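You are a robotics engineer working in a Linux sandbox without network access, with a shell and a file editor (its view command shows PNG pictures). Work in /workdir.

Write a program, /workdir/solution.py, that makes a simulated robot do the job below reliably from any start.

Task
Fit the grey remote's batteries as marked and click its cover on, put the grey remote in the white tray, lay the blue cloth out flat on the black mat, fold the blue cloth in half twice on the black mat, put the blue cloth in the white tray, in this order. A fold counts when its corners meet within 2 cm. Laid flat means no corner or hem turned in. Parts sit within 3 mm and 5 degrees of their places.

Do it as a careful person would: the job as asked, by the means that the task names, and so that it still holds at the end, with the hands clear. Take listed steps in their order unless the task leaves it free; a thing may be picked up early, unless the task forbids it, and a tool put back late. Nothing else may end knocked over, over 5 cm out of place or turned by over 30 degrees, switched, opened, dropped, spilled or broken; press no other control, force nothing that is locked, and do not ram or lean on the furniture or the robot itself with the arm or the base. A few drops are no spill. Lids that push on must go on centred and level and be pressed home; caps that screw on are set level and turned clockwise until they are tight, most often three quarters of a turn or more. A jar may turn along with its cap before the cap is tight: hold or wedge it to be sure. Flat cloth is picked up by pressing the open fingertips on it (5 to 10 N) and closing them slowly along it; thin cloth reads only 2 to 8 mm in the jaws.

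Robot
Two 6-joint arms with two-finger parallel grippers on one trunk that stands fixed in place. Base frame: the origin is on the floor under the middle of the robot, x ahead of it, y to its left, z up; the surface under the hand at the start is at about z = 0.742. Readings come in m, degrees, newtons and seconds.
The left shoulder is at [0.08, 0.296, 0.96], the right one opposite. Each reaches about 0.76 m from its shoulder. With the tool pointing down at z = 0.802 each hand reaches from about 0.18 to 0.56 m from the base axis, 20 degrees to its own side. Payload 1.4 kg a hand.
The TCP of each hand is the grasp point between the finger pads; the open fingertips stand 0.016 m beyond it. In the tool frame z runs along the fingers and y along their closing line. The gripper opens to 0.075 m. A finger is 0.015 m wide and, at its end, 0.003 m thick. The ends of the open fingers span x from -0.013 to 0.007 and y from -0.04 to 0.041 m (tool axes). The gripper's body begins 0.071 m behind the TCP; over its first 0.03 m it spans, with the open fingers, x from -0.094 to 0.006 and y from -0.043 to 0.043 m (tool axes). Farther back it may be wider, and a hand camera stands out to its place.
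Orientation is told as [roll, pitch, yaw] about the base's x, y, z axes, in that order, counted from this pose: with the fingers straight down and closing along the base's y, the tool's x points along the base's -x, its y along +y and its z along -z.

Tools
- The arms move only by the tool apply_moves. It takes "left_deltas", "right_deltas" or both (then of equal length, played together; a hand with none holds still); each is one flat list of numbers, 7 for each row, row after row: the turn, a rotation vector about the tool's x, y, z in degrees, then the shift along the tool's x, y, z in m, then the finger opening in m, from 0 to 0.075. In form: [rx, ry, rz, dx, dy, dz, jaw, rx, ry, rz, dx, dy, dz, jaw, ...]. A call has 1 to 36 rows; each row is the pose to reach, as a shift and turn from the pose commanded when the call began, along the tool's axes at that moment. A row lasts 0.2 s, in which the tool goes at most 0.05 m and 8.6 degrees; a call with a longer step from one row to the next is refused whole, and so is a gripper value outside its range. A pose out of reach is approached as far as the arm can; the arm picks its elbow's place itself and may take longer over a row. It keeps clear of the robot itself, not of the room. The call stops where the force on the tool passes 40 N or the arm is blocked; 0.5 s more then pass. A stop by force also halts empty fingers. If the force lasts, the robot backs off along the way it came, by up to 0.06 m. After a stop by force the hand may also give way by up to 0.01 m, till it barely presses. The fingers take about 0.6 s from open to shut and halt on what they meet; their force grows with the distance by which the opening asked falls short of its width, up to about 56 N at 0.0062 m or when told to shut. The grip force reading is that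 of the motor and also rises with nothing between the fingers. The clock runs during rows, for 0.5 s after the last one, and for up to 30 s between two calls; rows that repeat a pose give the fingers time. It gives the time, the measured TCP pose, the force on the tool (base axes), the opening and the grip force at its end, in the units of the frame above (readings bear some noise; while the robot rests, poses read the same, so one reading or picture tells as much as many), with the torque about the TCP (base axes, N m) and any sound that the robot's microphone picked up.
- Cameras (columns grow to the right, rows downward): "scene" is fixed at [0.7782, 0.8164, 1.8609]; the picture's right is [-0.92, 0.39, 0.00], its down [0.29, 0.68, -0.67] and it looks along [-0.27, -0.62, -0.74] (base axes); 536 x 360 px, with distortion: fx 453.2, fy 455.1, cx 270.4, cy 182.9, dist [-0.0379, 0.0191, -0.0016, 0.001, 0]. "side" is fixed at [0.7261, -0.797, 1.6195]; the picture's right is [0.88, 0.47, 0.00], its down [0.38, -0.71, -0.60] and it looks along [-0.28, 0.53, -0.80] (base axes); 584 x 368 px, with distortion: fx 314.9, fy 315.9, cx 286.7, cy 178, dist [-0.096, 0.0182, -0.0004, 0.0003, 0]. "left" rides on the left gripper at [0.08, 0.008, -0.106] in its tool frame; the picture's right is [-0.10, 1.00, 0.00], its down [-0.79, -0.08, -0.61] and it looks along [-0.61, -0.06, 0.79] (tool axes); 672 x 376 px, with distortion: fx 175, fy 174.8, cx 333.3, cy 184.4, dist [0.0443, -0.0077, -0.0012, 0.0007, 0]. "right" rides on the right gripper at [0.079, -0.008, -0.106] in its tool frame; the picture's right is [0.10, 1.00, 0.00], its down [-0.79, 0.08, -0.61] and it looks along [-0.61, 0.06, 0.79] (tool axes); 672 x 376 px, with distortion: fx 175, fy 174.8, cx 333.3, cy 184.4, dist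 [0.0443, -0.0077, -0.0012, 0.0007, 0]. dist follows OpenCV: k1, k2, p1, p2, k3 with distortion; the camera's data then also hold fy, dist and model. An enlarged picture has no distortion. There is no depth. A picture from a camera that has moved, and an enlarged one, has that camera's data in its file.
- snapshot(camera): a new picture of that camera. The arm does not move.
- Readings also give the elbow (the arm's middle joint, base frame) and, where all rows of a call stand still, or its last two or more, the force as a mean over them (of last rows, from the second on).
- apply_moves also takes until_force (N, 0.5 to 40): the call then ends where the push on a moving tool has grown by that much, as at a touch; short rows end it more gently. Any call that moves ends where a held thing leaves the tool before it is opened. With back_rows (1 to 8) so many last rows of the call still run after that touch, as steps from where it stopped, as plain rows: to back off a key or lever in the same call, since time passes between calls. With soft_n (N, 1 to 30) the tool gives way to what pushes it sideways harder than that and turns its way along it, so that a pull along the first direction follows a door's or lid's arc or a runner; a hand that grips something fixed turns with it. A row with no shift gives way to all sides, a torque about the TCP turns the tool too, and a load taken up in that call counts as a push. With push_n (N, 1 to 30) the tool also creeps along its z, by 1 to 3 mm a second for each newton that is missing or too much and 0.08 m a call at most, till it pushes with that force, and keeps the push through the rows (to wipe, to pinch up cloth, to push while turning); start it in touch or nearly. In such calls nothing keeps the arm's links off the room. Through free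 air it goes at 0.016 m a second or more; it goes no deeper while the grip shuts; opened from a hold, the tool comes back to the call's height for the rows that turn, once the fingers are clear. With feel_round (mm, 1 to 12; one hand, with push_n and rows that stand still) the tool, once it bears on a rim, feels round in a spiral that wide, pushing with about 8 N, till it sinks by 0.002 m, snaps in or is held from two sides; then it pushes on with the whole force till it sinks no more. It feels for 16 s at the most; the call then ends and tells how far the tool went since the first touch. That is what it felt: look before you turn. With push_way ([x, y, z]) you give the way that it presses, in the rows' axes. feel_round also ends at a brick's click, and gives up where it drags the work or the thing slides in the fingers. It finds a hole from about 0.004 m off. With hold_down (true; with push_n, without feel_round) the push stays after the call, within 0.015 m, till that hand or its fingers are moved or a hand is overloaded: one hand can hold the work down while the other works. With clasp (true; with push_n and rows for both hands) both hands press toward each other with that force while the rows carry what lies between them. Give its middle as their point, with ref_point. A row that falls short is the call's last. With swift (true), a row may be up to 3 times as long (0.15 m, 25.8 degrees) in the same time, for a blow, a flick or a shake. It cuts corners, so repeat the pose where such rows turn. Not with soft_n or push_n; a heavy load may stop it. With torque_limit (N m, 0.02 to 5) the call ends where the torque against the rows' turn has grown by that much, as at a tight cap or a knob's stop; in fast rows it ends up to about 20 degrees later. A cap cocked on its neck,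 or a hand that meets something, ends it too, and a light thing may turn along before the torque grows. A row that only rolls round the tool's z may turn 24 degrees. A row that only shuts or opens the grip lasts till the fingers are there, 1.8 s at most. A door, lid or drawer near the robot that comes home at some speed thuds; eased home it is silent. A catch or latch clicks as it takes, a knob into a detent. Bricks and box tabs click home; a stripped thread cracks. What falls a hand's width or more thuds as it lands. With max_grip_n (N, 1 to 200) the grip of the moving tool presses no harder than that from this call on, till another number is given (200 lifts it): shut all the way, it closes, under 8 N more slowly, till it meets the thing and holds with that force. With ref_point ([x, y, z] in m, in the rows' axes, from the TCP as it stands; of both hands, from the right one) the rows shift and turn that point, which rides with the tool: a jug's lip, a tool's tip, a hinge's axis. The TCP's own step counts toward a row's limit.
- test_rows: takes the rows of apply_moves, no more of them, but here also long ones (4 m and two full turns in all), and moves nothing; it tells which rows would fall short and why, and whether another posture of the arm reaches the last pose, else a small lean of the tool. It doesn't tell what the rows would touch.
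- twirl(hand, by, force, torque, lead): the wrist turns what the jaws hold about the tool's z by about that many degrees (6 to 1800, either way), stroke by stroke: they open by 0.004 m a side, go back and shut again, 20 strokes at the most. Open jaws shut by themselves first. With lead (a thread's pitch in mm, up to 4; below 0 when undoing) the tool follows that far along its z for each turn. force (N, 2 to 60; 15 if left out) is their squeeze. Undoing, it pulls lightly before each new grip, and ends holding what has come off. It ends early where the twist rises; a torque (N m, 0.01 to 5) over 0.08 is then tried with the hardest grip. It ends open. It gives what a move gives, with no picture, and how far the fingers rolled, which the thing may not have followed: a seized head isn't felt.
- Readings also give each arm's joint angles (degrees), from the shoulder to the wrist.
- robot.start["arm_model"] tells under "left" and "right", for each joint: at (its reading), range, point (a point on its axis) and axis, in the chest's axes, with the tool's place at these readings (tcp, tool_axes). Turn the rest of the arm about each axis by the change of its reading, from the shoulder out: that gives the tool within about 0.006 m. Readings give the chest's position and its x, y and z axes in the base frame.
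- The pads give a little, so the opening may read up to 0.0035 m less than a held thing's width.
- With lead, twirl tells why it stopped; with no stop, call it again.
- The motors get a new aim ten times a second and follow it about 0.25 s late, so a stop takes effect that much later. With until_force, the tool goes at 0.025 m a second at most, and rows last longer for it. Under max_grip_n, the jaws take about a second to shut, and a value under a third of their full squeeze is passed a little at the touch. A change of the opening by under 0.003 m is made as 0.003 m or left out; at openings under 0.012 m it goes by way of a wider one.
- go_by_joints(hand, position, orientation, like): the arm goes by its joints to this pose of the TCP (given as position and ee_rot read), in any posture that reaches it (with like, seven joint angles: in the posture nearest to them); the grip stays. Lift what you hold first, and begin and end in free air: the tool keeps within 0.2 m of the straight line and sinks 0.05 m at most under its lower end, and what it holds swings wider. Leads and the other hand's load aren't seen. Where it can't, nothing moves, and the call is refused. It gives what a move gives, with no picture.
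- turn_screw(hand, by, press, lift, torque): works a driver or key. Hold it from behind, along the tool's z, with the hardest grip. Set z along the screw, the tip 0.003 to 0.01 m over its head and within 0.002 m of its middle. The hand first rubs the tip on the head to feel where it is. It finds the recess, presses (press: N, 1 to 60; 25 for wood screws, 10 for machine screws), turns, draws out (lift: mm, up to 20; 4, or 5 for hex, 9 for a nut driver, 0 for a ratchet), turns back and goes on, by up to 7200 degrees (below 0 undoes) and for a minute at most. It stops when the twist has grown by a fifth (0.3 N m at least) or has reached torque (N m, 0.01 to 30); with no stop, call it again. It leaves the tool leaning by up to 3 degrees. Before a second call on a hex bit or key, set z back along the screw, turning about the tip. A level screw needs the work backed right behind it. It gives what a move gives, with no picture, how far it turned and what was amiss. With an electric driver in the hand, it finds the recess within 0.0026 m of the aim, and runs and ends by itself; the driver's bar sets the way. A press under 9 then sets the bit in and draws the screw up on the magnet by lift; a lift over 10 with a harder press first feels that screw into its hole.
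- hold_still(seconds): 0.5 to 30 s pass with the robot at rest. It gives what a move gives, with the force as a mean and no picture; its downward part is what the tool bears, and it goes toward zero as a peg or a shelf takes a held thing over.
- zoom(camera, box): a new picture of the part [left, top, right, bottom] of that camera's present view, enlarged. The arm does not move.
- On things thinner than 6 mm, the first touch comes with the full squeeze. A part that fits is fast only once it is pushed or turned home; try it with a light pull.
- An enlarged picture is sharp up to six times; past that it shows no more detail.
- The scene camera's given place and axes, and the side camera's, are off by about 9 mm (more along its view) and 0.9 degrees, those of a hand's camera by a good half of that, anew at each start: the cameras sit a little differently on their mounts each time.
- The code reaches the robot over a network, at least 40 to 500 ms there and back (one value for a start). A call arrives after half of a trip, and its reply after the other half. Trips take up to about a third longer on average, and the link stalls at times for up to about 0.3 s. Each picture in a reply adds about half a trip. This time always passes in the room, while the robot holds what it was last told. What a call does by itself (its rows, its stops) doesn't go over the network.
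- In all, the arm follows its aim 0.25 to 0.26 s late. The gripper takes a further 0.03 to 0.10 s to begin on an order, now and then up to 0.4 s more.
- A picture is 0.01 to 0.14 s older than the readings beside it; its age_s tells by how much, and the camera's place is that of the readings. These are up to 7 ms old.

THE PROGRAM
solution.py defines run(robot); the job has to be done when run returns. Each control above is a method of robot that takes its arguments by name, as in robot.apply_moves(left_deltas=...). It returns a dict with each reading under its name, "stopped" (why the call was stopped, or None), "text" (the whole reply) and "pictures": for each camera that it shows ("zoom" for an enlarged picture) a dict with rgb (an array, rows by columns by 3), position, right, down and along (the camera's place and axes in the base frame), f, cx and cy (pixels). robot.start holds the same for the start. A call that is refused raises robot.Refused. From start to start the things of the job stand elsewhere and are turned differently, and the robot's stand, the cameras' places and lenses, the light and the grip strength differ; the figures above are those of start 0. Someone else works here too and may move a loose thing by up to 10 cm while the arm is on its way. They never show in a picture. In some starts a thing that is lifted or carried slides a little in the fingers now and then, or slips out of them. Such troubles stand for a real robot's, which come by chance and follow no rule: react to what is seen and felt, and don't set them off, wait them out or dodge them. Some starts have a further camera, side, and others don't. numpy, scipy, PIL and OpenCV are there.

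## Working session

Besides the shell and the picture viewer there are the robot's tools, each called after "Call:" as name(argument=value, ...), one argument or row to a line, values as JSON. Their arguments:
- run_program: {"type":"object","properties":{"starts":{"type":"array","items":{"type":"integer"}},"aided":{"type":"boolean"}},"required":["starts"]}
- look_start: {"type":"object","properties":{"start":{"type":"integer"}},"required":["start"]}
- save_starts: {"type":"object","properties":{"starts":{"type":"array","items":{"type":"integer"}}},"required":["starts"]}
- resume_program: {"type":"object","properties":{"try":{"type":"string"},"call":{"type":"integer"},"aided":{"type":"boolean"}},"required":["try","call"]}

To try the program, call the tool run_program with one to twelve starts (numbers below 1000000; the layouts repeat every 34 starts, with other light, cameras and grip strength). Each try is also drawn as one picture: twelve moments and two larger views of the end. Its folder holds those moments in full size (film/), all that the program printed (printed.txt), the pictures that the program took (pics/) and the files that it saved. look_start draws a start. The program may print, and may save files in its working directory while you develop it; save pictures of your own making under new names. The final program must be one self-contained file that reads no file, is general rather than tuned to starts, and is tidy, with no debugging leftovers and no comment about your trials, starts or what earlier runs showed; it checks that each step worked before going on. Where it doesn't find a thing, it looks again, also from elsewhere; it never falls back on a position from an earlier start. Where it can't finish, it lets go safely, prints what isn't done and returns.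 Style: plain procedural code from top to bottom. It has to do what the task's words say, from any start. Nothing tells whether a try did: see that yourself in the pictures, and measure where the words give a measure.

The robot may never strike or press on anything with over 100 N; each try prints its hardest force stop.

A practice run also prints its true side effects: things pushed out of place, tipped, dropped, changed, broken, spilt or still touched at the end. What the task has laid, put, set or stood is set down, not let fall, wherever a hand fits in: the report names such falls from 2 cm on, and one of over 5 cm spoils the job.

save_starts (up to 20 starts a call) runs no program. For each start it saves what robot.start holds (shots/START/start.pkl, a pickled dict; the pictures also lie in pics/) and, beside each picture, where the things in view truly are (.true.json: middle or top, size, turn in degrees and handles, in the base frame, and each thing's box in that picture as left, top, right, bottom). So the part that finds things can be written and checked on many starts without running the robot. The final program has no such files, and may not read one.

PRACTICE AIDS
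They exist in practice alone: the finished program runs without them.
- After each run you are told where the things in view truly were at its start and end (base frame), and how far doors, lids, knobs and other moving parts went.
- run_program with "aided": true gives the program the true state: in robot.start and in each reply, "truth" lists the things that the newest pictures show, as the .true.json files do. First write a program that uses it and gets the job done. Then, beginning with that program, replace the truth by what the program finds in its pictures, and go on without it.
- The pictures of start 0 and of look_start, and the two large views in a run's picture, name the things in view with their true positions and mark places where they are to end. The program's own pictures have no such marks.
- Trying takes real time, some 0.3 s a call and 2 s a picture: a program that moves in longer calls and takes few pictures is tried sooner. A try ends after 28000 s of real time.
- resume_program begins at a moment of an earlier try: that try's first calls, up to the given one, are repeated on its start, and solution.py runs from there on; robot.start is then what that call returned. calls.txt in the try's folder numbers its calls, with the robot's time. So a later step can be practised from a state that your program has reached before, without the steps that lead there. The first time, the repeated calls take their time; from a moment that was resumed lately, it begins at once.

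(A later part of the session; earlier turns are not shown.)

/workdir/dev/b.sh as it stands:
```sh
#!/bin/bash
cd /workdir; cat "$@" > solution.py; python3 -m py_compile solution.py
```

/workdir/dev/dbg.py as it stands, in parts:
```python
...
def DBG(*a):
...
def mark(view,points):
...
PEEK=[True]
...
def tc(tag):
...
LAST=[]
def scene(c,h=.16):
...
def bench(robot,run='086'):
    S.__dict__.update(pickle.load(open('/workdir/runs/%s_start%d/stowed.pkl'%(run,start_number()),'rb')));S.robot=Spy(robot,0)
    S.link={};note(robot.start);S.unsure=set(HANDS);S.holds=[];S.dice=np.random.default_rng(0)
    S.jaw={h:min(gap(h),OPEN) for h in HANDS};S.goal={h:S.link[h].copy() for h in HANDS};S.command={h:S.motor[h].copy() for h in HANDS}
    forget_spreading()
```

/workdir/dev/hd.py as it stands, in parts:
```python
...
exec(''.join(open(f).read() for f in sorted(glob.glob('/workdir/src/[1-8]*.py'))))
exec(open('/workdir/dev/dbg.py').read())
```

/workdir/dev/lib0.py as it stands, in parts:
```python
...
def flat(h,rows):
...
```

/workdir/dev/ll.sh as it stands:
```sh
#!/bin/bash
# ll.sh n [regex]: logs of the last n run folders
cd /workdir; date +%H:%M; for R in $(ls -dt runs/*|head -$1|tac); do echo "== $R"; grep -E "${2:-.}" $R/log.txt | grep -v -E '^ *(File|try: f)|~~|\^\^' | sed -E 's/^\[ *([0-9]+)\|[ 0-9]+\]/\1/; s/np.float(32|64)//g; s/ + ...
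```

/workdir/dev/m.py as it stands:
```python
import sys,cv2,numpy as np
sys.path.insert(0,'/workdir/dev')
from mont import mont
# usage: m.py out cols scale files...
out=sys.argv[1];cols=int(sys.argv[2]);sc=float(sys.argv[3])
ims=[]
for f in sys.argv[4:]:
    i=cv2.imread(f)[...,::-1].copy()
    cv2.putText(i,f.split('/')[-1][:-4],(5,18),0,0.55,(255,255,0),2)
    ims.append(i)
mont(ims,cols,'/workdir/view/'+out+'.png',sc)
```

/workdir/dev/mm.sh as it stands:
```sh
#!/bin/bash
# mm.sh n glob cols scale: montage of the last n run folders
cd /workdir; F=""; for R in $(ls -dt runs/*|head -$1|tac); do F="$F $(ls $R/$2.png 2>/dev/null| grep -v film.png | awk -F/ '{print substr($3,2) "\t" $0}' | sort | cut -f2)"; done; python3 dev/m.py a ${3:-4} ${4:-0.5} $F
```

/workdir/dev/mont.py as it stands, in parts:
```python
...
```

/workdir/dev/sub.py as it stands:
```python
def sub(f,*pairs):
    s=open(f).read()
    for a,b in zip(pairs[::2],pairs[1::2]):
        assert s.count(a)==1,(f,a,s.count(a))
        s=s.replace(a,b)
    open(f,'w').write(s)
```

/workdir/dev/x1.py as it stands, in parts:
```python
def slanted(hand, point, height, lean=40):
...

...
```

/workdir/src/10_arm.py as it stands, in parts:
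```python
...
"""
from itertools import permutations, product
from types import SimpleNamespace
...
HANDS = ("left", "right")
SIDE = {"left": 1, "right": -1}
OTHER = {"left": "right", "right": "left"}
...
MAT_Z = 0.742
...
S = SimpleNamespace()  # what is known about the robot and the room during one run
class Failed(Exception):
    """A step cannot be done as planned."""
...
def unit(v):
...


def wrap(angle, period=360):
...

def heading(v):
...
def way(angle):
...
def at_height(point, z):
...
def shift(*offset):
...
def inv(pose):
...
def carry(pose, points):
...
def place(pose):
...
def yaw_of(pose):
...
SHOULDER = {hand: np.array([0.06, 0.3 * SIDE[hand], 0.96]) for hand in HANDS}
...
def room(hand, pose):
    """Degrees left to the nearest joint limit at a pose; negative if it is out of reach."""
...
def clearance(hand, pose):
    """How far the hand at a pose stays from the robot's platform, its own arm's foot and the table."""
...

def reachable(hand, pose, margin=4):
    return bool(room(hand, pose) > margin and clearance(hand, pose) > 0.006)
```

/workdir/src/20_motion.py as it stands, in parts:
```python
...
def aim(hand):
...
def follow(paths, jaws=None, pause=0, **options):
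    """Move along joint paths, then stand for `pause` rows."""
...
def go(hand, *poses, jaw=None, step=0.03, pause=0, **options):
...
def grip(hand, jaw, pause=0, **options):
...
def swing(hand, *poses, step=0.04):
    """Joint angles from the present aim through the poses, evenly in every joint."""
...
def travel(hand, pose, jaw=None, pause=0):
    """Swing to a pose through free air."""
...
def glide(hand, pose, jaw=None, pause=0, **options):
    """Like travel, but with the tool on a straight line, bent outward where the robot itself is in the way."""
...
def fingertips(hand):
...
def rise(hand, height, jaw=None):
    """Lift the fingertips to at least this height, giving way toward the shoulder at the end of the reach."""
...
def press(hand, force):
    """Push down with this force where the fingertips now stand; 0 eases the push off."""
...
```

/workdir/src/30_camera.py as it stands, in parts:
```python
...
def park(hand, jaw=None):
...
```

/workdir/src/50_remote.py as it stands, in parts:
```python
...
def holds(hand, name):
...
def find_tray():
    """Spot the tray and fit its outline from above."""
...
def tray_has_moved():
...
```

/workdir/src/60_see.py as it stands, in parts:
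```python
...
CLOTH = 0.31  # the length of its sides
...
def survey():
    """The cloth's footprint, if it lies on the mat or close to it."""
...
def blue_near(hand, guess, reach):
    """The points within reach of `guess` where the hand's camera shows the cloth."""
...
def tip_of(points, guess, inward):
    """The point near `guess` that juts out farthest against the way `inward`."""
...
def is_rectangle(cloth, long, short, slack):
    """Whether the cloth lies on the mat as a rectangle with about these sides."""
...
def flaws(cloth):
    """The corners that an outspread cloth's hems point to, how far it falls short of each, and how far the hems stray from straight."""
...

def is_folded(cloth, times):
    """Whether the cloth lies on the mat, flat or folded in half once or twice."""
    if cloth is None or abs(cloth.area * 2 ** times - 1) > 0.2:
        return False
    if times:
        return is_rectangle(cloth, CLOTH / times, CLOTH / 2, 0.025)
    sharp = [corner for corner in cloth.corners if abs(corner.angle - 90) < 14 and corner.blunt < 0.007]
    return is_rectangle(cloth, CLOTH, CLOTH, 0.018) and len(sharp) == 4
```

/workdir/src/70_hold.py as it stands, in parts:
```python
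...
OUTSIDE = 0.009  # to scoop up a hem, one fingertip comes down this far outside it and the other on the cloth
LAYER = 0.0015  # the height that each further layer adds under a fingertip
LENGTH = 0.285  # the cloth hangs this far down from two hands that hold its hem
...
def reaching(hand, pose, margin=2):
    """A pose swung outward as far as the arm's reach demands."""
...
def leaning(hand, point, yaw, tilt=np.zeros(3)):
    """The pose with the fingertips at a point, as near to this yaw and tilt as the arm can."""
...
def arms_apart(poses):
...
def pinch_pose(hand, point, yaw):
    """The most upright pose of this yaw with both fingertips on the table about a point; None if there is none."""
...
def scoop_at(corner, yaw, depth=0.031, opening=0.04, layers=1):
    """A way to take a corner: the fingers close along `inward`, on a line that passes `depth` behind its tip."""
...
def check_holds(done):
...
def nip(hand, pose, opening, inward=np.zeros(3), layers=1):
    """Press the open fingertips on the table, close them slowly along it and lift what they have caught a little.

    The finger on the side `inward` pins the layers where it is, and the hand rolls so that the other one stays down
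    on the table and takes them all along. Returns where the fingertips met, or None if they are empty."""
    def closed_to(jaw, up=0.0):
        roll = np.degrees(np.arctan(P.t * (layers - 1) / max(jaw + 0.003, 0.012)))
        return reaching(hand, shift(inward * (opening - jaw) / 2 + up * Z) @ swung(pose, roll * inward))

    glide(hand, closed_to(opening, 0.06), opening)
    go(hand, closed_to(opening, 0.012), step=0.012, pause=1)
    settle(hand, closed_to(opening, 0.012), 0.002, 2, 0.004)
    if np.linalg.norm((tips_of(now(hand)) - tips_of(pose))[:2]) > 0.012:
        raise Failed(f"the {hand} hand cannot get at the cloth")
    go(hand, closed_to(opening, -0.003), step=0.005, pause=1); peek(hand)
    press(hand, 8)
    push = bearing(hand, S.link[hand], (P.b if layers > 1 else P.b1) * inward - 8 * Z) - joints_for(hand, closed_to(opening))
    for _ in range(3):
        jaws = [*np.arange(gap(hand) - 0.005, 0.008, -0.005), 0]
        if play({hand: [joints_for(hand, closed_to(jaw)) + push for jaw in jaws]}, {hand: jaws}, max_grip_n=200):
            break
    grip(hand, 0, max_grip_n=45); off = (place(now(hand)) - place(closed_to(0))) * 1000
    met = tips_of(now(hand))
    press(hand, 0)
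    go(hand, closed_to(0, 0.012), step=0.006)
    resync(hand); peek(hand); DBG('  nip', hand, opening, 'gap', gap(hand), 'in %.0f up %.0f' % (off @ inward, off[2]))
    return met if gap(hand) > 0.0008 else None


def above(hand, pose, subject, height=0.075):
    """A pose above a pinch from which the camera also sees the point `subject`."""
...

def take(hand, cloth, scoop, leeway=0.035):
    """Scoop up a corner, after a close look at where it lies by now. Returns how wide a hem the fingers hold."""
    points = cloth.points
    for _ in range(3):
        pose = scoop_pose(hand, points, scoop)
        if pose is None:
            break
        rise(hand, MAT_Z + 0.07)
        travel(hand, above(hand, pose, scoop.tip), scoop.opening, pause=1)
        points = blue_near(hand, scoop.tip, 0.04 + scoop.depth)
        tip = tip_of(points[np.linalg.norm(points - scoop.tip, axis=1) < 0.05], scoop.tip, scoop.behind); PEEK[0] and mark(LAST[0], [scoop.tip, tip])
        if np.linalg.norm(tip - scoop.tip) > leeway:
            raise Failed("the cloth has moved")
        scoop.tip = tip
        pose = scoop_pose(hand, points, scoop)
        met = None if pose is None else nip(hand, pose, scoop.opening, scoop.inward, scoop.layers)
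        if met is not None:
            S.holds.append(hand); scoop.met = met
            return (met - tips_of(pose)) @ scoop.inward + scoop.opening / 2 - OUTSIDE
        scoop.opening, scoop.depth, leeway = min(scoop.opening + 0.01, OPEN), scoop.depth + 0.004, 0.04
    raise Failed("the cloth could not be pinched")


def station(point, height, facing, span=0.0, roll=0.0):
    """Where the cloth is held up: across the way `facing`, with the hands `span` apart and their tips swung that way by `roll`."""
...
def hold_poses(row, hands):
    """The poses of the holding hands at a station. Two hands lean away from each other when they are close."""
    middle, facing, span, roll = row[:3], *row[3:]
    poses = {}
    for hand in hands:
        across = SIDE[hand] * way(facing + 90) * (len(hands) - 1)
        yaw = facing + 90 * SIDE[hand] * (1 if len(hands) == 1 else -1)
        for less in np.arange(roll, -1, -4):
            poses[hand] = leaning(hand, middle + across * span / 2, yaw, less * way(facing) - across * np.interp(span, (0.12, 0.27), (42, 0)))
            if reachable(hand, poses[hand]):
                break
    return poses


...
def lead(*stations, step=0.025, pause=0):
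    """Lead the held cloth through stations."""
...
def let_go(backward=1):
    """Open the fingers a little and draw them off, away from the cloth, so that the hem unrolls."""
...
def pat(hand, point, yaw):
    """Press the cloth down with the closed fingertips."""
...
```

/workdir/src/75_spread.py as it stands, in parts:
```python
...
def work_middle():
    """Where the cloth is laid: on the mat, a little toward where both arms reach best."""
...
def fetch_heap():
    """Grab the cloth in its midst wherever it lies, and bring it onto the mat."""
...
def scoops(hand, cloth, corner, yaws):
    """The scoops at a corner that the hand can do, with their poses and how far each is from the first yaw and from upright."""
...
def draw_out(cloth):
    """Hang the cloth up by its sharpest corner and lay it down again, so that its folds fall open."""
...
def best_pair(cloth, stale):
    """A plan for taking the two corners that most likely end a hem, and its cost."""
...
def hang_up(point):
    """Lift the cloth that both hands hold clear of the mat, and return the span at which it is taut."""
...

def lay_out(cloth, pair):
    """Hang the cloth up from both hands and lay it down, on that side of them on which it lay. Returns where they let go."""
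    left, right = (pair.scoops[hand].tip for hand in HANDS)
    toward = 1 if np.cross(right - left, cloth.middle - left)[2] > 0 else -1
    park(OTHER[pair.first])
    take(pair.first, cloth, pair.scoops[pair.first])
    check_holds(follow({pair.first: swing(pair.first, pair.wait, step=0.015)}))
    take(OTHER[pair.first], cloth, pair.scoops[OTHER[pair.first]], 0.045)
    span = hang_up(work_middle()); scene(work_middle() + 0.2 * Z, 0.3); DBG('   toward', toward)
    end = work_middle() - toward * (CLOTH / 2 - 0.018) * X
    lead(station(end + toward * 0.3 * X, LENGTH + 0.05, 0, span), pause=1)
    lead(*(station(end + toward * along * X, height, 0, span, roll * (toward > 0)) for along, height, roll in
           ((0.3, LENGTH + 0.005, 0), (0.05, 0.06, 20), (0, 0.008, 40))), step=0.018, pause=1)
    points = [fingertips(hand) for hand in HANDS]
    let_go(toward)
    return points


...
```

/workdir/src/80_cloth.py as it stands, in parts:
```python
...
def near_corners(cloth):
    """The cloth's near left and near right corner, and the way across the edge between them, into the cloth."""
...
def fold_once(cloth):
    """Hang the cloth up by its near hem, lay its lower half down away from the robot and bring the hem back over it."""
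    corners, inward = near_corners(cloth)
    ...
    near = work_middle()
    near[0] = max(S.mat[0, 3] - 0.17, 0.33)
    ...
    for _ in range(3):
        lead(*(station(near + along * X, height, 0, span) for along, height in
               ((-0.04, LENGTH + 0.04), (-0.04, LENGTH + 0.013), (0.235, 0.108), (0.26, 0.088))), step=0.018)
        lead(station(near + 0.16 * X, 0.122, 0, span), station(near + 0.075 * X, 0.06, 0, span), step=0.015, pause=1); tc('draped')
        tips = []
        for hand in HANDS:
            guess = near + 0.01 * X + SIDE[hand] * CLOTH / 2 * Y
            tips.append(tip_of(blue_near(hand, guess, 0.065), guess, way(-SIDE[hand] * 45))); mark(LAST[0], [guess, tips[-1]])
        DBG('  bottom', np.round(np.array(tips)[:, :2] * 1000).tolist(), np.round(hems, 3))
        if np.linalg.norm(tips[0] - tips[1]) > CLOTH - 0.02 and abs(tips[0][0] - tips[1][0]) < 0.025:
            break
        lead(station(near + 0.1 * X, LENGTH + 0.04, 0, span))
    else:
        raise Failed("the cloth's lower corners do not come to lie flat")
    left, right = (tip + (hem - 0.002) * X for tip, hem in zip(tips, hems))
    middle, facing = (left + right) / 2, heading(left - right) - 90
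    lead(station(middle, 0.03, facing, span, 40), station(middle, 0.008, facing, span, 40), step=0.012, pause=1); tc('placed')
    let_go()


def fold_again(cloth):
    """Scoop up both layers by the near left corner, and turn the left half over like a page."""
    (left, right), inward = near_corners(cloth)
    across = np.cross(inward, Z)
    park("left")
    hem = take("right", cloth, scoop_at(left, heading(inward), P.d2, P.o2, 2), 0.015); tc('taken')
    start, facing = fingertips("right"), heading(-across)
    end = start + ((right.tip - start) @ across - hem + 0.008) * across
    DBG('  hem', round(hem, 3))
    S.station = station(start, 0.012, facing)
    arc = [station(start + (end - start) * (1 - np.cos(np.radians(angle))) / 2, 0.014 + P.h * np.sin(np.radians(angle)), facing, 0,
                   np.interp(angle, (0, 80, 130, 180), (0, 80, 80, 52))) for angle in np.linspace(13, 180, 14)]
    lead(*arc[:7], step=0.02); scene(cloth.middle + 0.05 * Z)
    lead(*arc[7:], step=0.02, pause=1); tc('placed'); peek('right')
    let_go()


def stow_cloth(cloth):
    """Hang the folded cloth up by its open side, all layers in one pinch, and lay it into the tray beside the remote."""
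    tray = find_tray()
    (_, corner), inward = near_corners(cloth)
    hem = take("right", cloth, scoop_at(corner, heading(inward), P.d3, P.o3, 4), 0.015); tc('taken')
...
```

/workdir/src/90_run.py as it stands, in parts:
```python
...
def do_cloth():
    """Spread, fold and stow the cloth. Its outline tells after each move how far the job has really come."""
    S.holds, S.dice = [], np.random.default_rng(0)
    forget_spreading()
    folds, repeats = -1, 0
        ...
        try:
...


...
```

View /workdir/view/a.png

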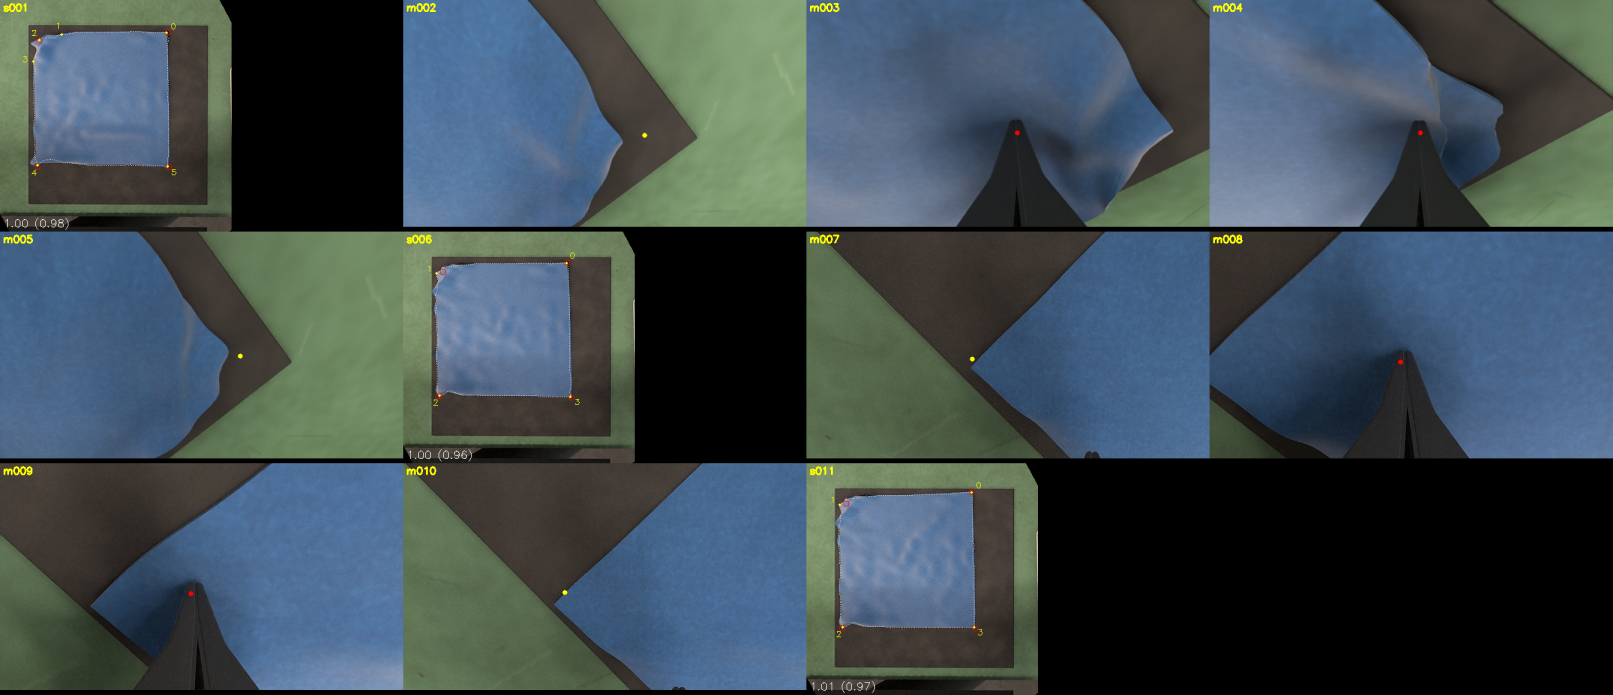

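```bash
cd /workdir
python3 - <<'E'
import sys;sys.path.insert(0,'dev')
from sub import sub
sub('src/10_arm.py','''def reachable(hand, pose, margin=4):
    return bool(room(hand, pose) > margin and clearance(hand, pose) > 0.006)''','''def reachable(hand, pose, margin=4, clear=0.006):
    return bool(room(hand, pose) > margin and clearance(hand, pose) > clear)''')
f='src/70_hold.py'
sub(f,'''            if reachable(hand, poses[hand]):
                break''','''            if reachable(hand, poses[hand], clear=0.019):
                break''')
sub(f,'max(jaw + 0.003, 0.012)','max(jaw + 0.003, 0.016)')
sub(f,'LAYER = 0.0015','LAYER = 0.0008')
sub(f,'P.t * (layers - 1)','LAYER * (layers - 1)')
sub(f,'(P.b if layers > 1 else P.b1) * inward','3.2 * inward')
sub(f,'S.holds.append(hand); scoop.met = met','S.holds.append(hand)')
sub(f,'''def take(hand, cloth, scoop, leeway=0.035):''','''def look_at_corner(hand, pose, tip, inward, leeway, reach=0.05, jaw=None):
    """Look closely at a corner from above a pose. Returns its tip and the cloth's points about it."""
    rise(hand, MAT_Z + 0.07)
    travel(hand, above(hand, pose, tip), jaw, pause=1)
    points = blue_near(hand, tip, reach)
    found = tip_of(points[np.linalg.norm(points - tip, axis=1) < 0.05], tip, inward); PEEK[0] and mark(LAST[0], [tip, found])
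    if np.linalg.norm(found - tip) > leeway:
        raise Failed("the cloth has moved")
    return found, points


def take(hand, cloth, scoop, leeway=0.035):''')
sub(f,'''        rise(hand, MAT_Z + 0.07)
        travel(hand, above(hand, pose, scoop.tip), scoop.opening, pause=1)
        points = blue_near(hand, scoop.tip, 0.04 + scoop.depth)
        tip = tip_of(points[np.linalg.norm(points - scoop.tip, axis=1) < 0.05], scoop.tip, scoop.behind); PEEK[0] and mark(LAST[0], [scoop.tip, tip])
        if np.linalg.norm(tip - scoop.tip) > leeway:
            raise Failed("the cloth has moved")
        scoop.tip = tip
''','''        scoop.tip, points = look_at_corner(hand, pose, scoop.tip, scoop.behind, leeway, 0.04 + scoop.depth, scoop.opening)
''')
open(f,'a').write('''def slanted(hand, point, height, lean=45):
    """A pose in which the hand leans back toward its shoulder, out of the other one's way."""
    out = heading(point - SHOULDER[hand])
    return leaning(hand, at_height(point, MAT_Z + height), out, lean * way(out))


def glide_or_fail(hand, *poses, **options):
    if not go(hand, *poses, **options):
        raise Failed(f"the {hand} hand was stopped on the cloth")


def pin(hand, point):
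    """Hold the cloth down with the closed fingertips."""
    rise(hand, MAT_Z + 0.06)
    glide(hand, slanted(hand, point, 0.06), 0)
    glide_or_fail(hand, slanted(hand, point, 0.001), step=0.008, pause=1)
    press(hand, 7)


def unpin(hand):
    press(hand, 0)
    rise(hand, MAT_Z + 0.08)


''')
f='src/60_see.py'
s=open(f).read();s=s[:s.index('def is_folded')]+'''def is_folded(cloth, times):
    """Whether the cloth lies on the mat, flat or folded in half once or twice. The longer it takes, the more curl may pass as flat."""
    if cloth is None or abs(cloth.area * 2 ** times - 1) > (0.25 if times else 0.1):
        return False
    if times:
        return is_rectangle(cloth, CLOTH / times, CLOTH / 2, 0.03)
    _, short, stray = flaws(cloth); DBG('  flaws', np.round(short * 1000), round(stray * 1000), 'slack', round(S.slack * 1000))
    return is_rectangle(cloth, CLOTH, CLOTH, 0.04) and max(*short, stray, (1.02 - cloth.area) / 4) < S.slack


''';open(f,'w').write(s)
f='src/75_spread.py'
s=open(f).read();s=s[:s.index('def lay_out')]+'''def lay_down(span, toward):
    """Lay the hanging cloth out, with the hands going toward the robot (1) or away from it (-1). Returns where they let go."""
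    end = work_middle() - toward * (CLOTH / 2 - 0.018) * X
    lead(station(end + toward * 0.3 * X, LENGTH + 0.05, 0, span), pause=1)
    lead(*(station(end + toward * along * X, height, 0, span, roll * (toward > 0)) for along, height, roll in
           ((0.3, LENGTH + 0.005, 0), (0.05, 0.06, 20), (0, 0.008, 40))), step=0.018, pause=1)
    points = [fingertips(hand) for hand in HANDS]
    let_go(toward)
    return points


def lay_out(cloth, pair):
    """Hang the cloth up from both hands and lay it down, on that side of them on which it lay."""
    left, right = (pair.scoops[hand].tip for hand in HANDS)
    toward = 1 if np.cross(right - left, cloth.middle - left)[2] > 0 else -1
    park(OTHER[pair.first])
    take(pair.first, cloth, pair.scoops[pair.first])
    check_holds(follow({pair.first: swing(pair.first, pair.wait, step=0.015)}))
    take(OTHER[pair.first], cloth, pair.scoops[OTHER[pair.first]], 0.045)
    span = hang_up(work_middle()); DBG('   toward', toward)
    return lay_down(span, toward)


def smooth(corner, middle):
    """Stroke a curled corner outward with one hand, while the other one holds the cloth down."""
    out = unit(at_height(corner - middle, 0))
    hand = "left" if out[1] > 0 else "right"
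    azimuth = heading(corner - SHOULDER[hand])
    yaw = azimuth + wrap(heading(out) + 90 - azimuth, 180)
    start, end = (leaning(hand, at_height(corner + along * out, MAT_Z - 0.002), yaw) for along in (-0.06, 0.015))
    pins = (corner - back * out for back in np.arange(0.15, 0.34, 0.02))
    point = next((point for point in pins if arms_apart({hand: start, OTHER[hand]: slanted(OTHER[hand], point, 0)}) > 0.05), None)
    if point is None or not (reachable(hand, start) and reachable(hand, end) and reachable(OTHER[hand], slanted(OTHER[hand], point, 0), clear=0.015)):
        return DBG('  cannot smooth', corner)
    park(OTHER[hand])
    rise(hand, MAT_Z + 0.07)
    travel(hand, reaching(hand, shift(0, 0, 0.07) @ start), 0)
    pin(OTHER[hand], point)
    glide_or_fail(hand, shift(0, 0, 0.014) @ start, step=0.012, pause=1)
    glide_or_fail(hand, start, step=0.005, pause=1)
    glide_or_fail(hand, end, step=0.006)
    rise(hand, MAT_Z + 0.07)
    unpin(OTHER[hand]); tc('smoothed')


def spread_further(cloth):
    """One move toward a flat cloth. Where two hands have gained nothing for a while, it is drawn out anew by one."""
    memo, outspread = S.spreading, cloth and cloth.area > 0.9
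    if outspread:
        corners, short, stray = flaws(cloth)
        S.slack = min(S.slack + 0.001, 0.018)
        if not memo.smoothed and stray < 0.03 and cloth.area > 0.93 and short.max() > 0.009:
            memo.smoothed = True
            for corner in corners[short > 0.009]:
                smooth(corner, cloth.middle)
            return
    memo.smoothed = False
    memo.stalls, memo.area = (0, cloth.area) if cloth and cloth.area > memo.area + 0.04 else (memo.stalls + 1, memo.area)
    patience = 8 if memo.area > 0.9 else 4 if memo.area > 0.8 else 2
    pair = cloth and memo.stalls < patience and best_pair(cloth, [] if outspread and memo.stalls % 3 < 2 else memo.stale)
    if pair:
        DBG('pair', round(pair.cost, 2), pair.first, [([c.tip is s.tip for c in cloth.corners].index(True), round(s.yaw)) for s in pair.scoops.values()], 'stalls', memo.stalls)
        memo.stale = lay_out(cloth, pair)
        return
    forget_spreading()
    if cloth:
        draw_out(cloth)
    else:
        fetch_heap()


def forget_spreading():
    S.spreading = SimpleNamespace(stale=[], area=0, stalls=0, smoothed=False)


''';open(f,'w').write(s)
f='src/80_cloth.py'
s=open(f).read();s=s[:s.index('    for _ in range(3):\n        lead(*(station(near')]+'''    lead(*(station(near + along * X, height, 0, span) for along, height in
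           ((-0.04, LENGTH + 0.04), (-0.04, LENGTH + 0.013), (0.235, 0.108), (0.26, 0.088))), step=0.018)
    lead(station(near + 0.16 * X, 0.122, 0, span), station(near + 0.075 * X, 0.06, 0, span), step=0.015, pause=1); tc('draped')
    tips = []
    for hand in HANDS:
        guess = near + 0.01 * X + SIDE[hand] * CLOTH / 2 * Y
        tips.append(tip_of(blue_near(hand, guess, 0.065), guess, way(-SIDE[hand] * 45))); mark(LAST[0], [guess, tips[-1]])
    DBG('  bottom', np.round(np.array(tips)[:, :2] * 1000).tolist(), np.round(hems, 3))
    if np.linalg.norm(tips[0] - tips[1]) < CLOTH - 0.03 or abs(tips[0][0] - tips[1][0]) > 0.03:
        lead(station(near + 0.1 * X, LENGTH + 0.04, 0, span))
        lay_down(span, 1)
        raise Failed("the cloth's lower corners did not come to lie flat")
    left, right = (tip + (hem - 0.002) * X for tip, hem in zip(tips, hems))
    middle, facing = (left + right) / 2, heading(left - right) - 90
    lead(station(middle, 0.03, facing, span, 40), station(middle, 0.008, facing, span, 40), step=0.012, pause=1); tc('placed')
    let_go()


def fold_again(cloth):
    """Scoop up both layers by the near left corner and turn the left half over like a page."""
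    (left, right), inward = near_corners(cloth)
    park("left")
    target, _ = look_at_corner("right", leaning("right", right.tip + 0.025 * inward, heading(inward)), right.tip, right.inward, 0.02)
    scoop = scoop_at(left, heading(inward), P.d2, P.o2, 2)
    hem = take("right", cloth, scoop, 0.02); tc('taken')
    across = np.cross(inward, Z)
    start, facing = fingertips("right"), heading(-across)

    def spot(ahead, back):
        return target + ahead * inward - back * across

    end = spot((start - scoop.tip) @ inward, hem + P.k2); DBG('  hem', round(hem, 3), 'left', np.round(scoop.tip * 1000), 'right', np.round(target * 1000), 'end', np.round(end * 1000))
    S.station = station(start, 0.012, facing)
    lead(*(station(start + (end - start) * (1 - np.cos(np.radians(angle))) / 2, 0.014 + 0.1 * np.sin(np.radians(angle)), facing, 0,
                   np.interp(angle, (0, 80, 130, 180), (0, 80, 80, 52))) for angle in np.linspace(13, 180, 14)), step=0.02, pause=1); tc('placed'); scene(spot(.07, .07), .12)

    # The flap's far end lags behind, so the left hand sweeps it over, and then holds the flap while the right one lets go.
    sweep = [slanted("left", spot(*at), height, 40) for *at, height in
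             ((0.06, 0.16, 0.1), (0.06, 0.16, 0.04), *np.linspace((0.075, 0.12, 0.018), (0.145, 0.01, 0.018), 9))]
    DBG('  apart', [round(arms_apart({'left': p, 'right': aim('right')}) * 1000) for p in sweep], [round(room('left', p)) for p in sweep])
    sweep = list(takewhile(lambda pose: arms_apart({"left": pose, "right": aim("right")}) > P.apart, sweep))
    if len(sweep) < 3:
        raise Failed("the left hand cannot get at the flap")
    travel("left", sweep[0], 0.04)
    go("left", *sweep[1:], step=0.015); tc('swept'); scene(spot(.07, .07), .12)
    pin("left", spot(0.035, 0.095)); tc('pinned')
    let_go(); tc('off'); scene(spot(.07, .07), .12)
    stroke = [hold_poses(station(spot(0.014, back), height, facing, 0, 35), ["right"])["right"]
              for back, height in ((0.045, 0.05), (0.045, 0.004), (-0.015, 0.004), (-0.02, 0.06))]
    glide_or_fail("right", stroke[0], jaw=0)
    glide_or_fail("right", *stroke[1:3], step=0.007)
    glide_or_fail("right", stroke[3]); tc('stroked')
    unpin("left")


def stow_cloth(cloth):
    """Pinch the folded cloth's four corners all at once, hang it up by them and lay it into the tray beside the remote."""
    def held(point, height, lean=0):
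        return leaning("right", at_height(point, MAT_Z + height), yaw, lean * way(yaw)); 

    scene(cloth.middle, .12); find_tray()
    corner = near_corners(cloth)[0][1]
    yaw, depth = heading(corner.inward), P.d3
    tip, _ = look_at_corner("right", held(corner.tip + depth * corner.inward, 0), corner.tip, corner.inward, 0.02, jaw=P.o3)
    pose = pinch_pose("right", tip + depth * corner.inward, yaw)
    if pose is None or nip("right", pose, P.o3, layers=4) is None:
        raise Failed("the folded cloth could not be pinched")
    S.holds = ["right"]; tc('taken')
    check_holds(go("right", held(fingertips("right") + 0.03 * way(yaw), 0.1), held(cloth.middle, 0.24), step=0.02)); scene(at_height(cloth.middle, .87))
    length = CLOTH / np.sqrt(2) - depth
    for _ in range(3):
        tray = S.place["tray"]
        yaw = 45 + wrap(yaw_of(tray), 180)
        end = carry(tray, [-0.033 * np.sign(carry(inv(tray), place(S.place["remote"]))[0]), 0, 0]) - (length - depth) / 2 * way(yaw)
        check_holds(follow({"right": swing("right", held(end + length * way(yaw), 0.24))}, pause=2))
        if not tray_has_moved():
            break
    check_holds(go("right", held(end + length * way(yaw), length + 0.01), held(end + 0.04 * way(yaw), 0.075, 15), held(end, 0.014), step=0.012, pause=1)); tc('placed')
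    S.holds = []
    grip("right", 0.03, pause=2)
    rise("right", 0.85); tc('off'); scene(end + .08 * way(yaw), .14)
    pat("right", end - 0.01 * way(yaw), yaw + 90 if P.pat else yaw); tc('patted')
    rise("right", 0.9)
    park("right"); scene(end + .08 * way(yaw), .14)


''';open(f,'w').write(s)
sub('src/10_arm.py','from itertools import permutations, product','from itertools import permutations, product, takewhile')
sub('src/90_run.py','S.holds, S.dice = [], np.random.default_rng(0)','S.holds, S.slack, S.dice = [], 0.009, np.random.default_rng(0)')
sub('dev/dbg.py','S.dice=np.random.default_rng(0)','S.dice=np.random.default_rng(0);S.slack=.02')
E
cat > dev/p.py <<'E'
P=SimpleNamespace(d2=.035,o2=.04,d3=.03,o3=.072,k2=.008,apart=.01,pat=0,n=16)
E
cat > dev/x.py <<'E'
@guard
def run(robot):
    bench(robot)
    for f in (fold_once,fold_again,stow_cloth):
        cloth=survey();tc('now');DBG([is_folded(cloth,k) for k in range(3)]);f(cloth)
E
dev/b.sh src/[1-9]*.py dev/dbg.py dev/p.py dev/x.py
```

```text
(no output)
```

Call:
resume_program(
  try="086_start18",
  call=469,
  aided=true,
)

```text
start 18: the program ran to its end; ended at 892 s after 49 calls; force stops 0; side effects: none; picture: runs/094_start18/film.png
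truly, at the start (base frame, m): grey remote middle [0.308, 0.123, 0.751], turned -86.0 degrees; red battery middle [0.226, 0.297, 0.747], turned -169.0 degrees; red battery middle [0.195, 0.137, 0.747], turned 93.0 degrees; battery cover middle [0.214, 0.052, 0.747], turned 23.0 degrees; white tray top [0.354, -0.569, 0.744], turned -89.0 degrees; blue cloth middle [0.554, 0.18, 0.759], its own corners [[0.432, 0.194, 0.748], [0.468, 0.107, 0.741], [0.625, 0.167, 0.744], [0.522, 0.231, 0.749]], 24% lying open; black mat top [0.386, -0.18, 0.742], turned -90.0 degrees; battery rest middle [0.203, 0.22, 0.745], turned -79.0 degrees
truly, at the end (base frame, m): grey remote middle [0.249, -0.57, 0.755], turned -88.0 degrees; battery cover middle [0.247, -0.528, 0.761], turned 91.0 degrees; white tray top [0.354, -0.569, 0.744], turned -89.0 degrees; blue cloth middle [0.419, -0.134, 0.75], its own corners [[0.255, -0.003, 0.747], [0.287, -0.305, 0.743], [0.583, -0.249, 0.75], [0.558, -0.013, 0.743]], 83% lying open; black mat top [0.386, -0.18, 0.742], turned -90.0 degrees; battery rest middle [0.203, 0.22, 0.745], turned -79.0 degrees; white tray middle [0.354, -0.569, 0.752], turned -89.0 degrees
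```

```bash
cd /workdir; dev/ll.sh 1; dev/mm.sh 1 '[ms]*' 6 0.4
```

```text
11:00
== runs/094_start18
819 SURVEY 1 area 1.00 [(0,90,3),(1,179,19),(2,101,4),(3,169,3),(4,80,2),(5,94,2)]
819 now [[258,-2,3],[258,-308,1],[573,-306,9],[553,-7,1]] open 0.98 top 20 d [295,300,306,315,422,437]
819 flaws [-1. 4. 5. 15.] 8 slack 20
819 rect [294. 303. 313. 296.] fill 1.06 box [11. 3. 5. 25.]
819 [np.True_,False,False]
838 nip left 0.04 gap 0.0022 in 2 up -2
855 nip right 0.04 gap 0.0018 in 3 up -2
855 taken [[297,1,17],[288,-295,27],[573,-306,9],[553,-7,1]] open 0.9 top 41 d [257,286,296,300,393,412]
864 span 0.265
864 hung [[276,-8,328],[287,-306,347],[295,-262,37],[313,-5,89]] open 0.1 top 364 d [242,264,299,313,387,398]
875 draped [[388,-8,63],[404,-305,73],[312,-278,1],[353,6,4]] open 0.5 top 87 d [70,120,287,287,298,323]
875 bottom [[355,3],[314,-277]] [0.034 0.034]
892 Traceback (most recent call last):
 cloth=survey();tc('now');DBG([is_folded(cloth,k) for k in range(3)]);f(cloth)
 raise Failed("the cloth's lower corners did not come to lie flat")
<run_path>.Failed: the cloth's lower corners did not come to lie flat
```

View /workdir/view/a.png

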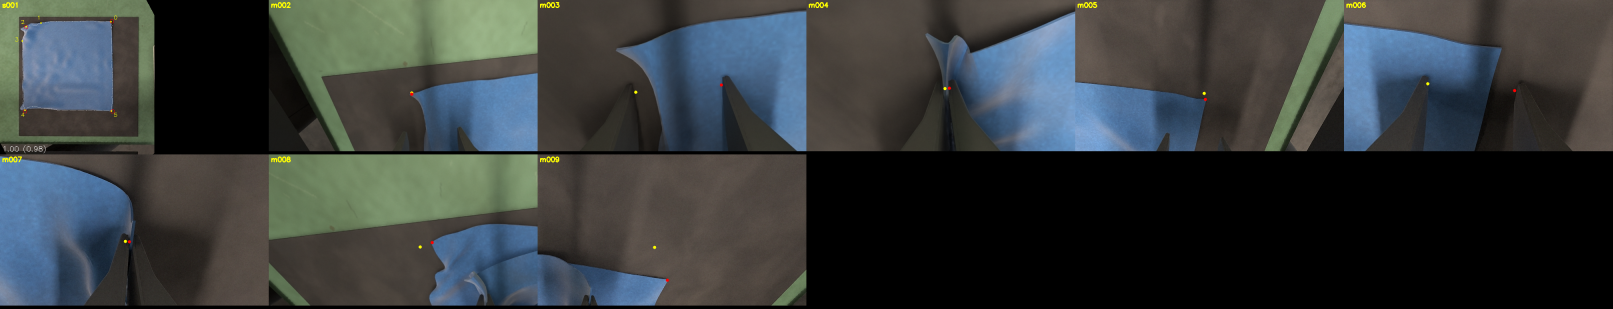

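```bash
cd /workdir; R=runs/094_start18; ls $R/film; python3 dev/m.py a 3 0.8 $R/m008.png $R/m009.png $R/m004.png $(ls $R/film/*.png | sed -n '8,10p')
```

```text
00_814s.png
01_815s.png
02_815s.png
03_821s.png
04_821s.png
05_855s.png
06_855s.png
07_864s.png
08_864s.png
09_875s.png
10_875s.png
11_892s.png
```

View /workdir/view/a.png

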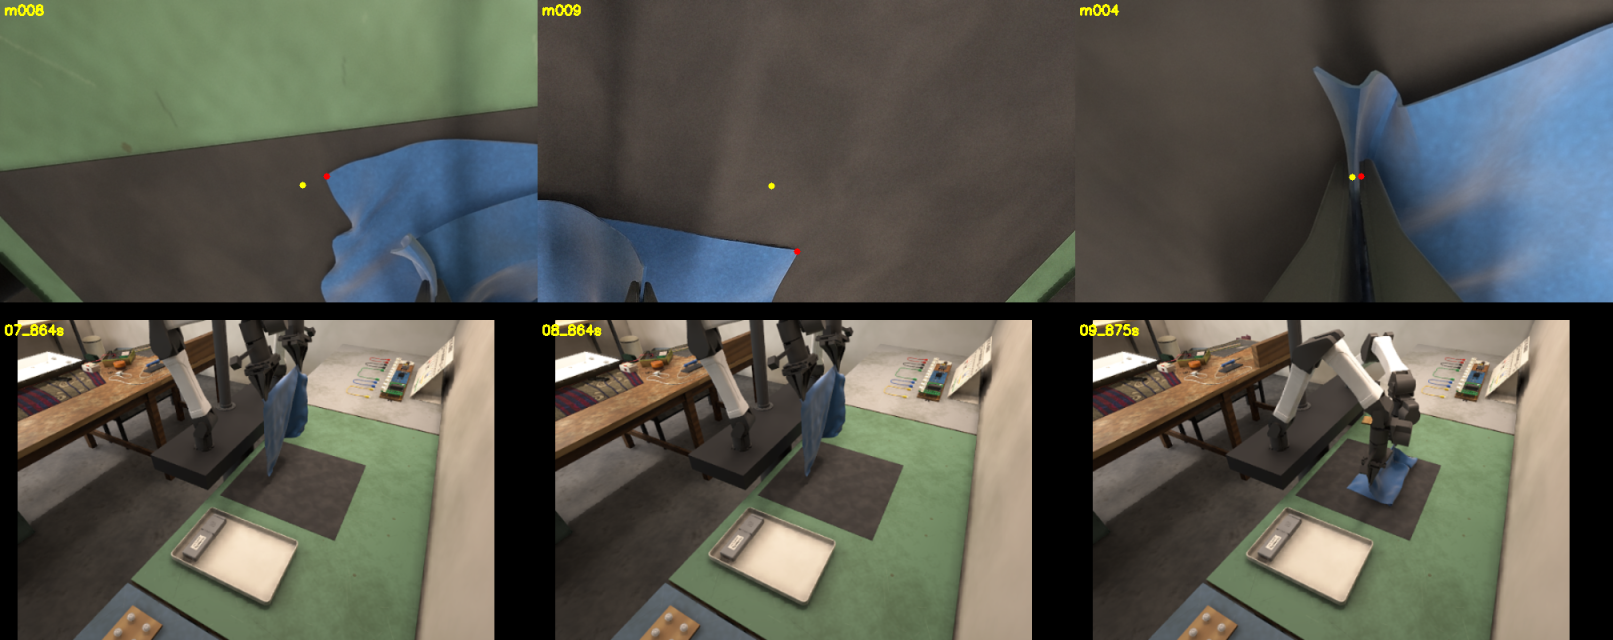

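```bash
cd /workdir; python3 - <<'E'
import sys;sys.path.insert(0,'dev')
from sub import sub
f='src/80_cloth.py'
sub(f,'''    if np.linalg.norm(tips[0] - tips[1]) < CLOTH - 0.03 or abs(tips[0][0] - tips[1][0]) > 0.03:''','''    short = CLOTH - np.linalg.norm(tips[0] - tips[1])
    if short > 0.04 or abs(tips[0][0] - tips[1][0]) > 0.05:''')
sub(f,'''    left, right = (tip + (hem - 0.002) * X for tip, hem in zip(tips, hems))
    middle, facing = (left + right) / 2, heading(left - right) - 90
''','''    left, right = (tip + (hem - 0.002) * np.cross(unit(tips[0] - tips[1]), Z) for tip, hem in zip(tips, hems))
    middle, facing, span = (left + right) / 2, heading(left - right) - 90, span - max(short - 0.008, 0)
''')
E
dev/b.sh src/[1-9]*.py dev/dbg.py dev/p.py dev/x.py
```

```text
(no output)
```

Call:
resume_program(
  try="086_start18",
  call=469,
  aided=true,
)

```text
start 18: the program ran to its end; ended at 1040 s after 144 calls; force stops 0; side effects: none; picture: runs/095_start18/film.png
truly, at the start (base frame, m): grey remote middle [0.308, 0.123, 0.751], turned -86.0 degrees; red battery middle [0.226, 0.297, 0.747], turned -169.0 degrees; red battery middle [0.195, 0.137, 0.747], turned 93.0 degrees; battery cover middle [0.214, 0.052, 0.747], turned 23.0 degrees; white tray top [0.354, -0.569, 0.744], turned -89.0 degrees; blue cloth middle [0.554, 0.18, 0.759], its own corners [[0.432, 0.194, 0.748], [0.468, 0.107, 0.741], [0.625, 0.167, 0.744], [0.522, 0.231, 0.749]], 24% lying open; black mat top [0.386, -0.18, 0.742], turned -90.0 degrees; battery rest middle [0.203, 0.22, 0.745], turned -79.0 degrees
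truly, at the end (base frame, m): grey remote middle [0.249, -0.57, 0.755], turned -88.0 degrees; battery cover middle [0.247, -0.528, 0.761], turned 91.0 degrees; white tray top [0.354, -0.569, 0.744], turned -89.0 degrees; blue cloth middle [0.387, -0.567, 0.763], its own corners [[0.327, -0.542, 0.763], [0.311, -0.657, 0.745], [0.396, -0.418, 0.755], [0.296, -0.649, 0.745]], 23% lying open; black mat top [0.386, -0.18, 0.742], turned -90.0 degrees; white tray middle [0.354, -0.569, 0.752], turned -89.0 degrees; battery rest middle [0.203, 0.22, 0.745], turned -79.0 degrees
```

```bash
cd /workdir; dev/ll.sh 1; dev/mm.sh 1 '[ms]*' 6 0.4
```

```text
11:09
== runs/095_start18
819 SURVEY 1 area 1.00 [(0,90,2),(1,179,31),(2,103,4),(3,169,2),(4,81,3),(5,93,0)]
819 now [[258,-2,3],[258,-308,1],[573,-306,9],[553,-7,1]] open 0.98 top 20 d [295,300,306,315,422,437]
819 flaws [-1. 4. 5. 16.] 8 slack 20
819 rect [292. 304. 312. 297.] fill 1.06 box [11. 3. 5. 25.]
819 [np.True_,False,False]
838 nip left 0.04 gap 0.0022 in 2 up -2
854 nip right 0.04 gap 0.0015 in 2 up -2
854 taken [[290,-5,18],[286,-298,23],[573,-306,9],[553,-7,1]] open 0.89 top 42 d [264,287,293,300,396,413]
862 span 0.259
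862 hung [[274,-5,329],[287,-302,344],[303,-261,39],[295,-4,88]] open 0.11 top 365 d [242,262,298,308,388,393]
873 draped [[392,-4,61],[405,-301,69],[320,-278,1],[361,-2,27]] open 0.48 top 87 d [46,111,280,290,297,305]
873 bottom [[360,-6],[322,-278]] [0.033 0.033]
878 placed [[386,-10,7],[349,-277,12],[320,-278,1],[362,-4,28]] open 0.45 top 35 d [31,32,270,274,276,279]
891 SURVEY 10 area 0.47 [(0,95,2),(1,93,3),(2,150,2),(3,133,3),(4,89,5)]
891 now [[363,8,25],[330,-284,3],[320,-278,1],[355,5,22]] open 0.47 top 33 d [9,12,286,290,291,295]
891 rect [286. 124. 282. 152.] fill 1.16 box [32. 9. 6. 18.]
891 [False,np.False_,False]
917 nip right 0.04 gap 0.0018 in -3 up -3
917 taken [[380,-12,23],[330,-284,3],[320,-278,1],[365,-15,43]] open 0.45 top 43 d [12,25,270,274,274,277]
917 hem 0.028 left [367. 9. 744.] right [ 321. -276. 744.] end [ 350. -244. 744.]
925 placed [[330,-193,13],[330,-284,3],[320,-279,1],[327,-261,36]] open 0.26 top 37 d [11,40,40,72,87,92]
925 apart [128,99,55,42,31,23,20,19,14,9,1] [57,62,47,40,31,21,6,6,9,6,9]
936 swept [[323,-193,4],[329,-286,4],[320,-279,1],[327,-261,37]] open 0.22 top 59 d [12,41,41,76,86,93]
945 pinned [[324,-196,4],[329,-286,5],[320,-279,1],[327,-261,37]] open 0.22 top 44 d [12,41,41,73,83,90]
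949 off [[324,-196,4],[329,-286,3],[320,-279,1],[317,-265,1]] open 0.22 top 40 d [12,14,24,69,83,90]
956 stroked [[324,-196,4],[329,-286,1],[320,-279,1],[317,-267,1]] open 0.22 top 40 d [11,12,22,71,83,90]
965 SURVEY 18 area 0.22 [(0,97,3),(1,90,4),(2,89,4),(3,119,3)]
965 now [[324,-196,4],[329,-286,2],[320,-279,1],[316,-267,1]] open 0.22 top 45 d [11,13,23,72,83,90]
965 rect [154. 122. 153. 123.] fill 1.13 box [ 8. 13. 10. 5.]
965 [False,False,np.False_]
974 search tray [ 0.342 -0.57 0.74 ] 0 0.74
982 tray [ 0.3442 -0.5742 0.7406] 1.396225615395428 0.5782747603833865
1004 nip right 0.072 gap 0.008 in 0 up -2
1004 taken [[323,-205,3],[337,-271,41],[320,-278,1],[341,-258,45]] open 0.21 top 45 d [14,44,53,70,73,77]
1012 tray [ 0.3432 -0.5654 0.742 ] 1.436044150850031 0.5
1021 placed [[313,-552,19],[316,-642,47],[388,-423,12],[318,-636,46]] open 0.2 top 76 d [6,88,94,149,227,233]
1025 off [[316,-546,20],[296,-655,11],[386,-424,12],[294,-654,10]] open 0.22 top 74 d [2,112,112,141,249,249]
1035 patted [[317,-548,21],[301,-662,3],[386,-424,13],[286,-654,3]] open 0.23 top 74 d [17,113,117,142,252,254]
```

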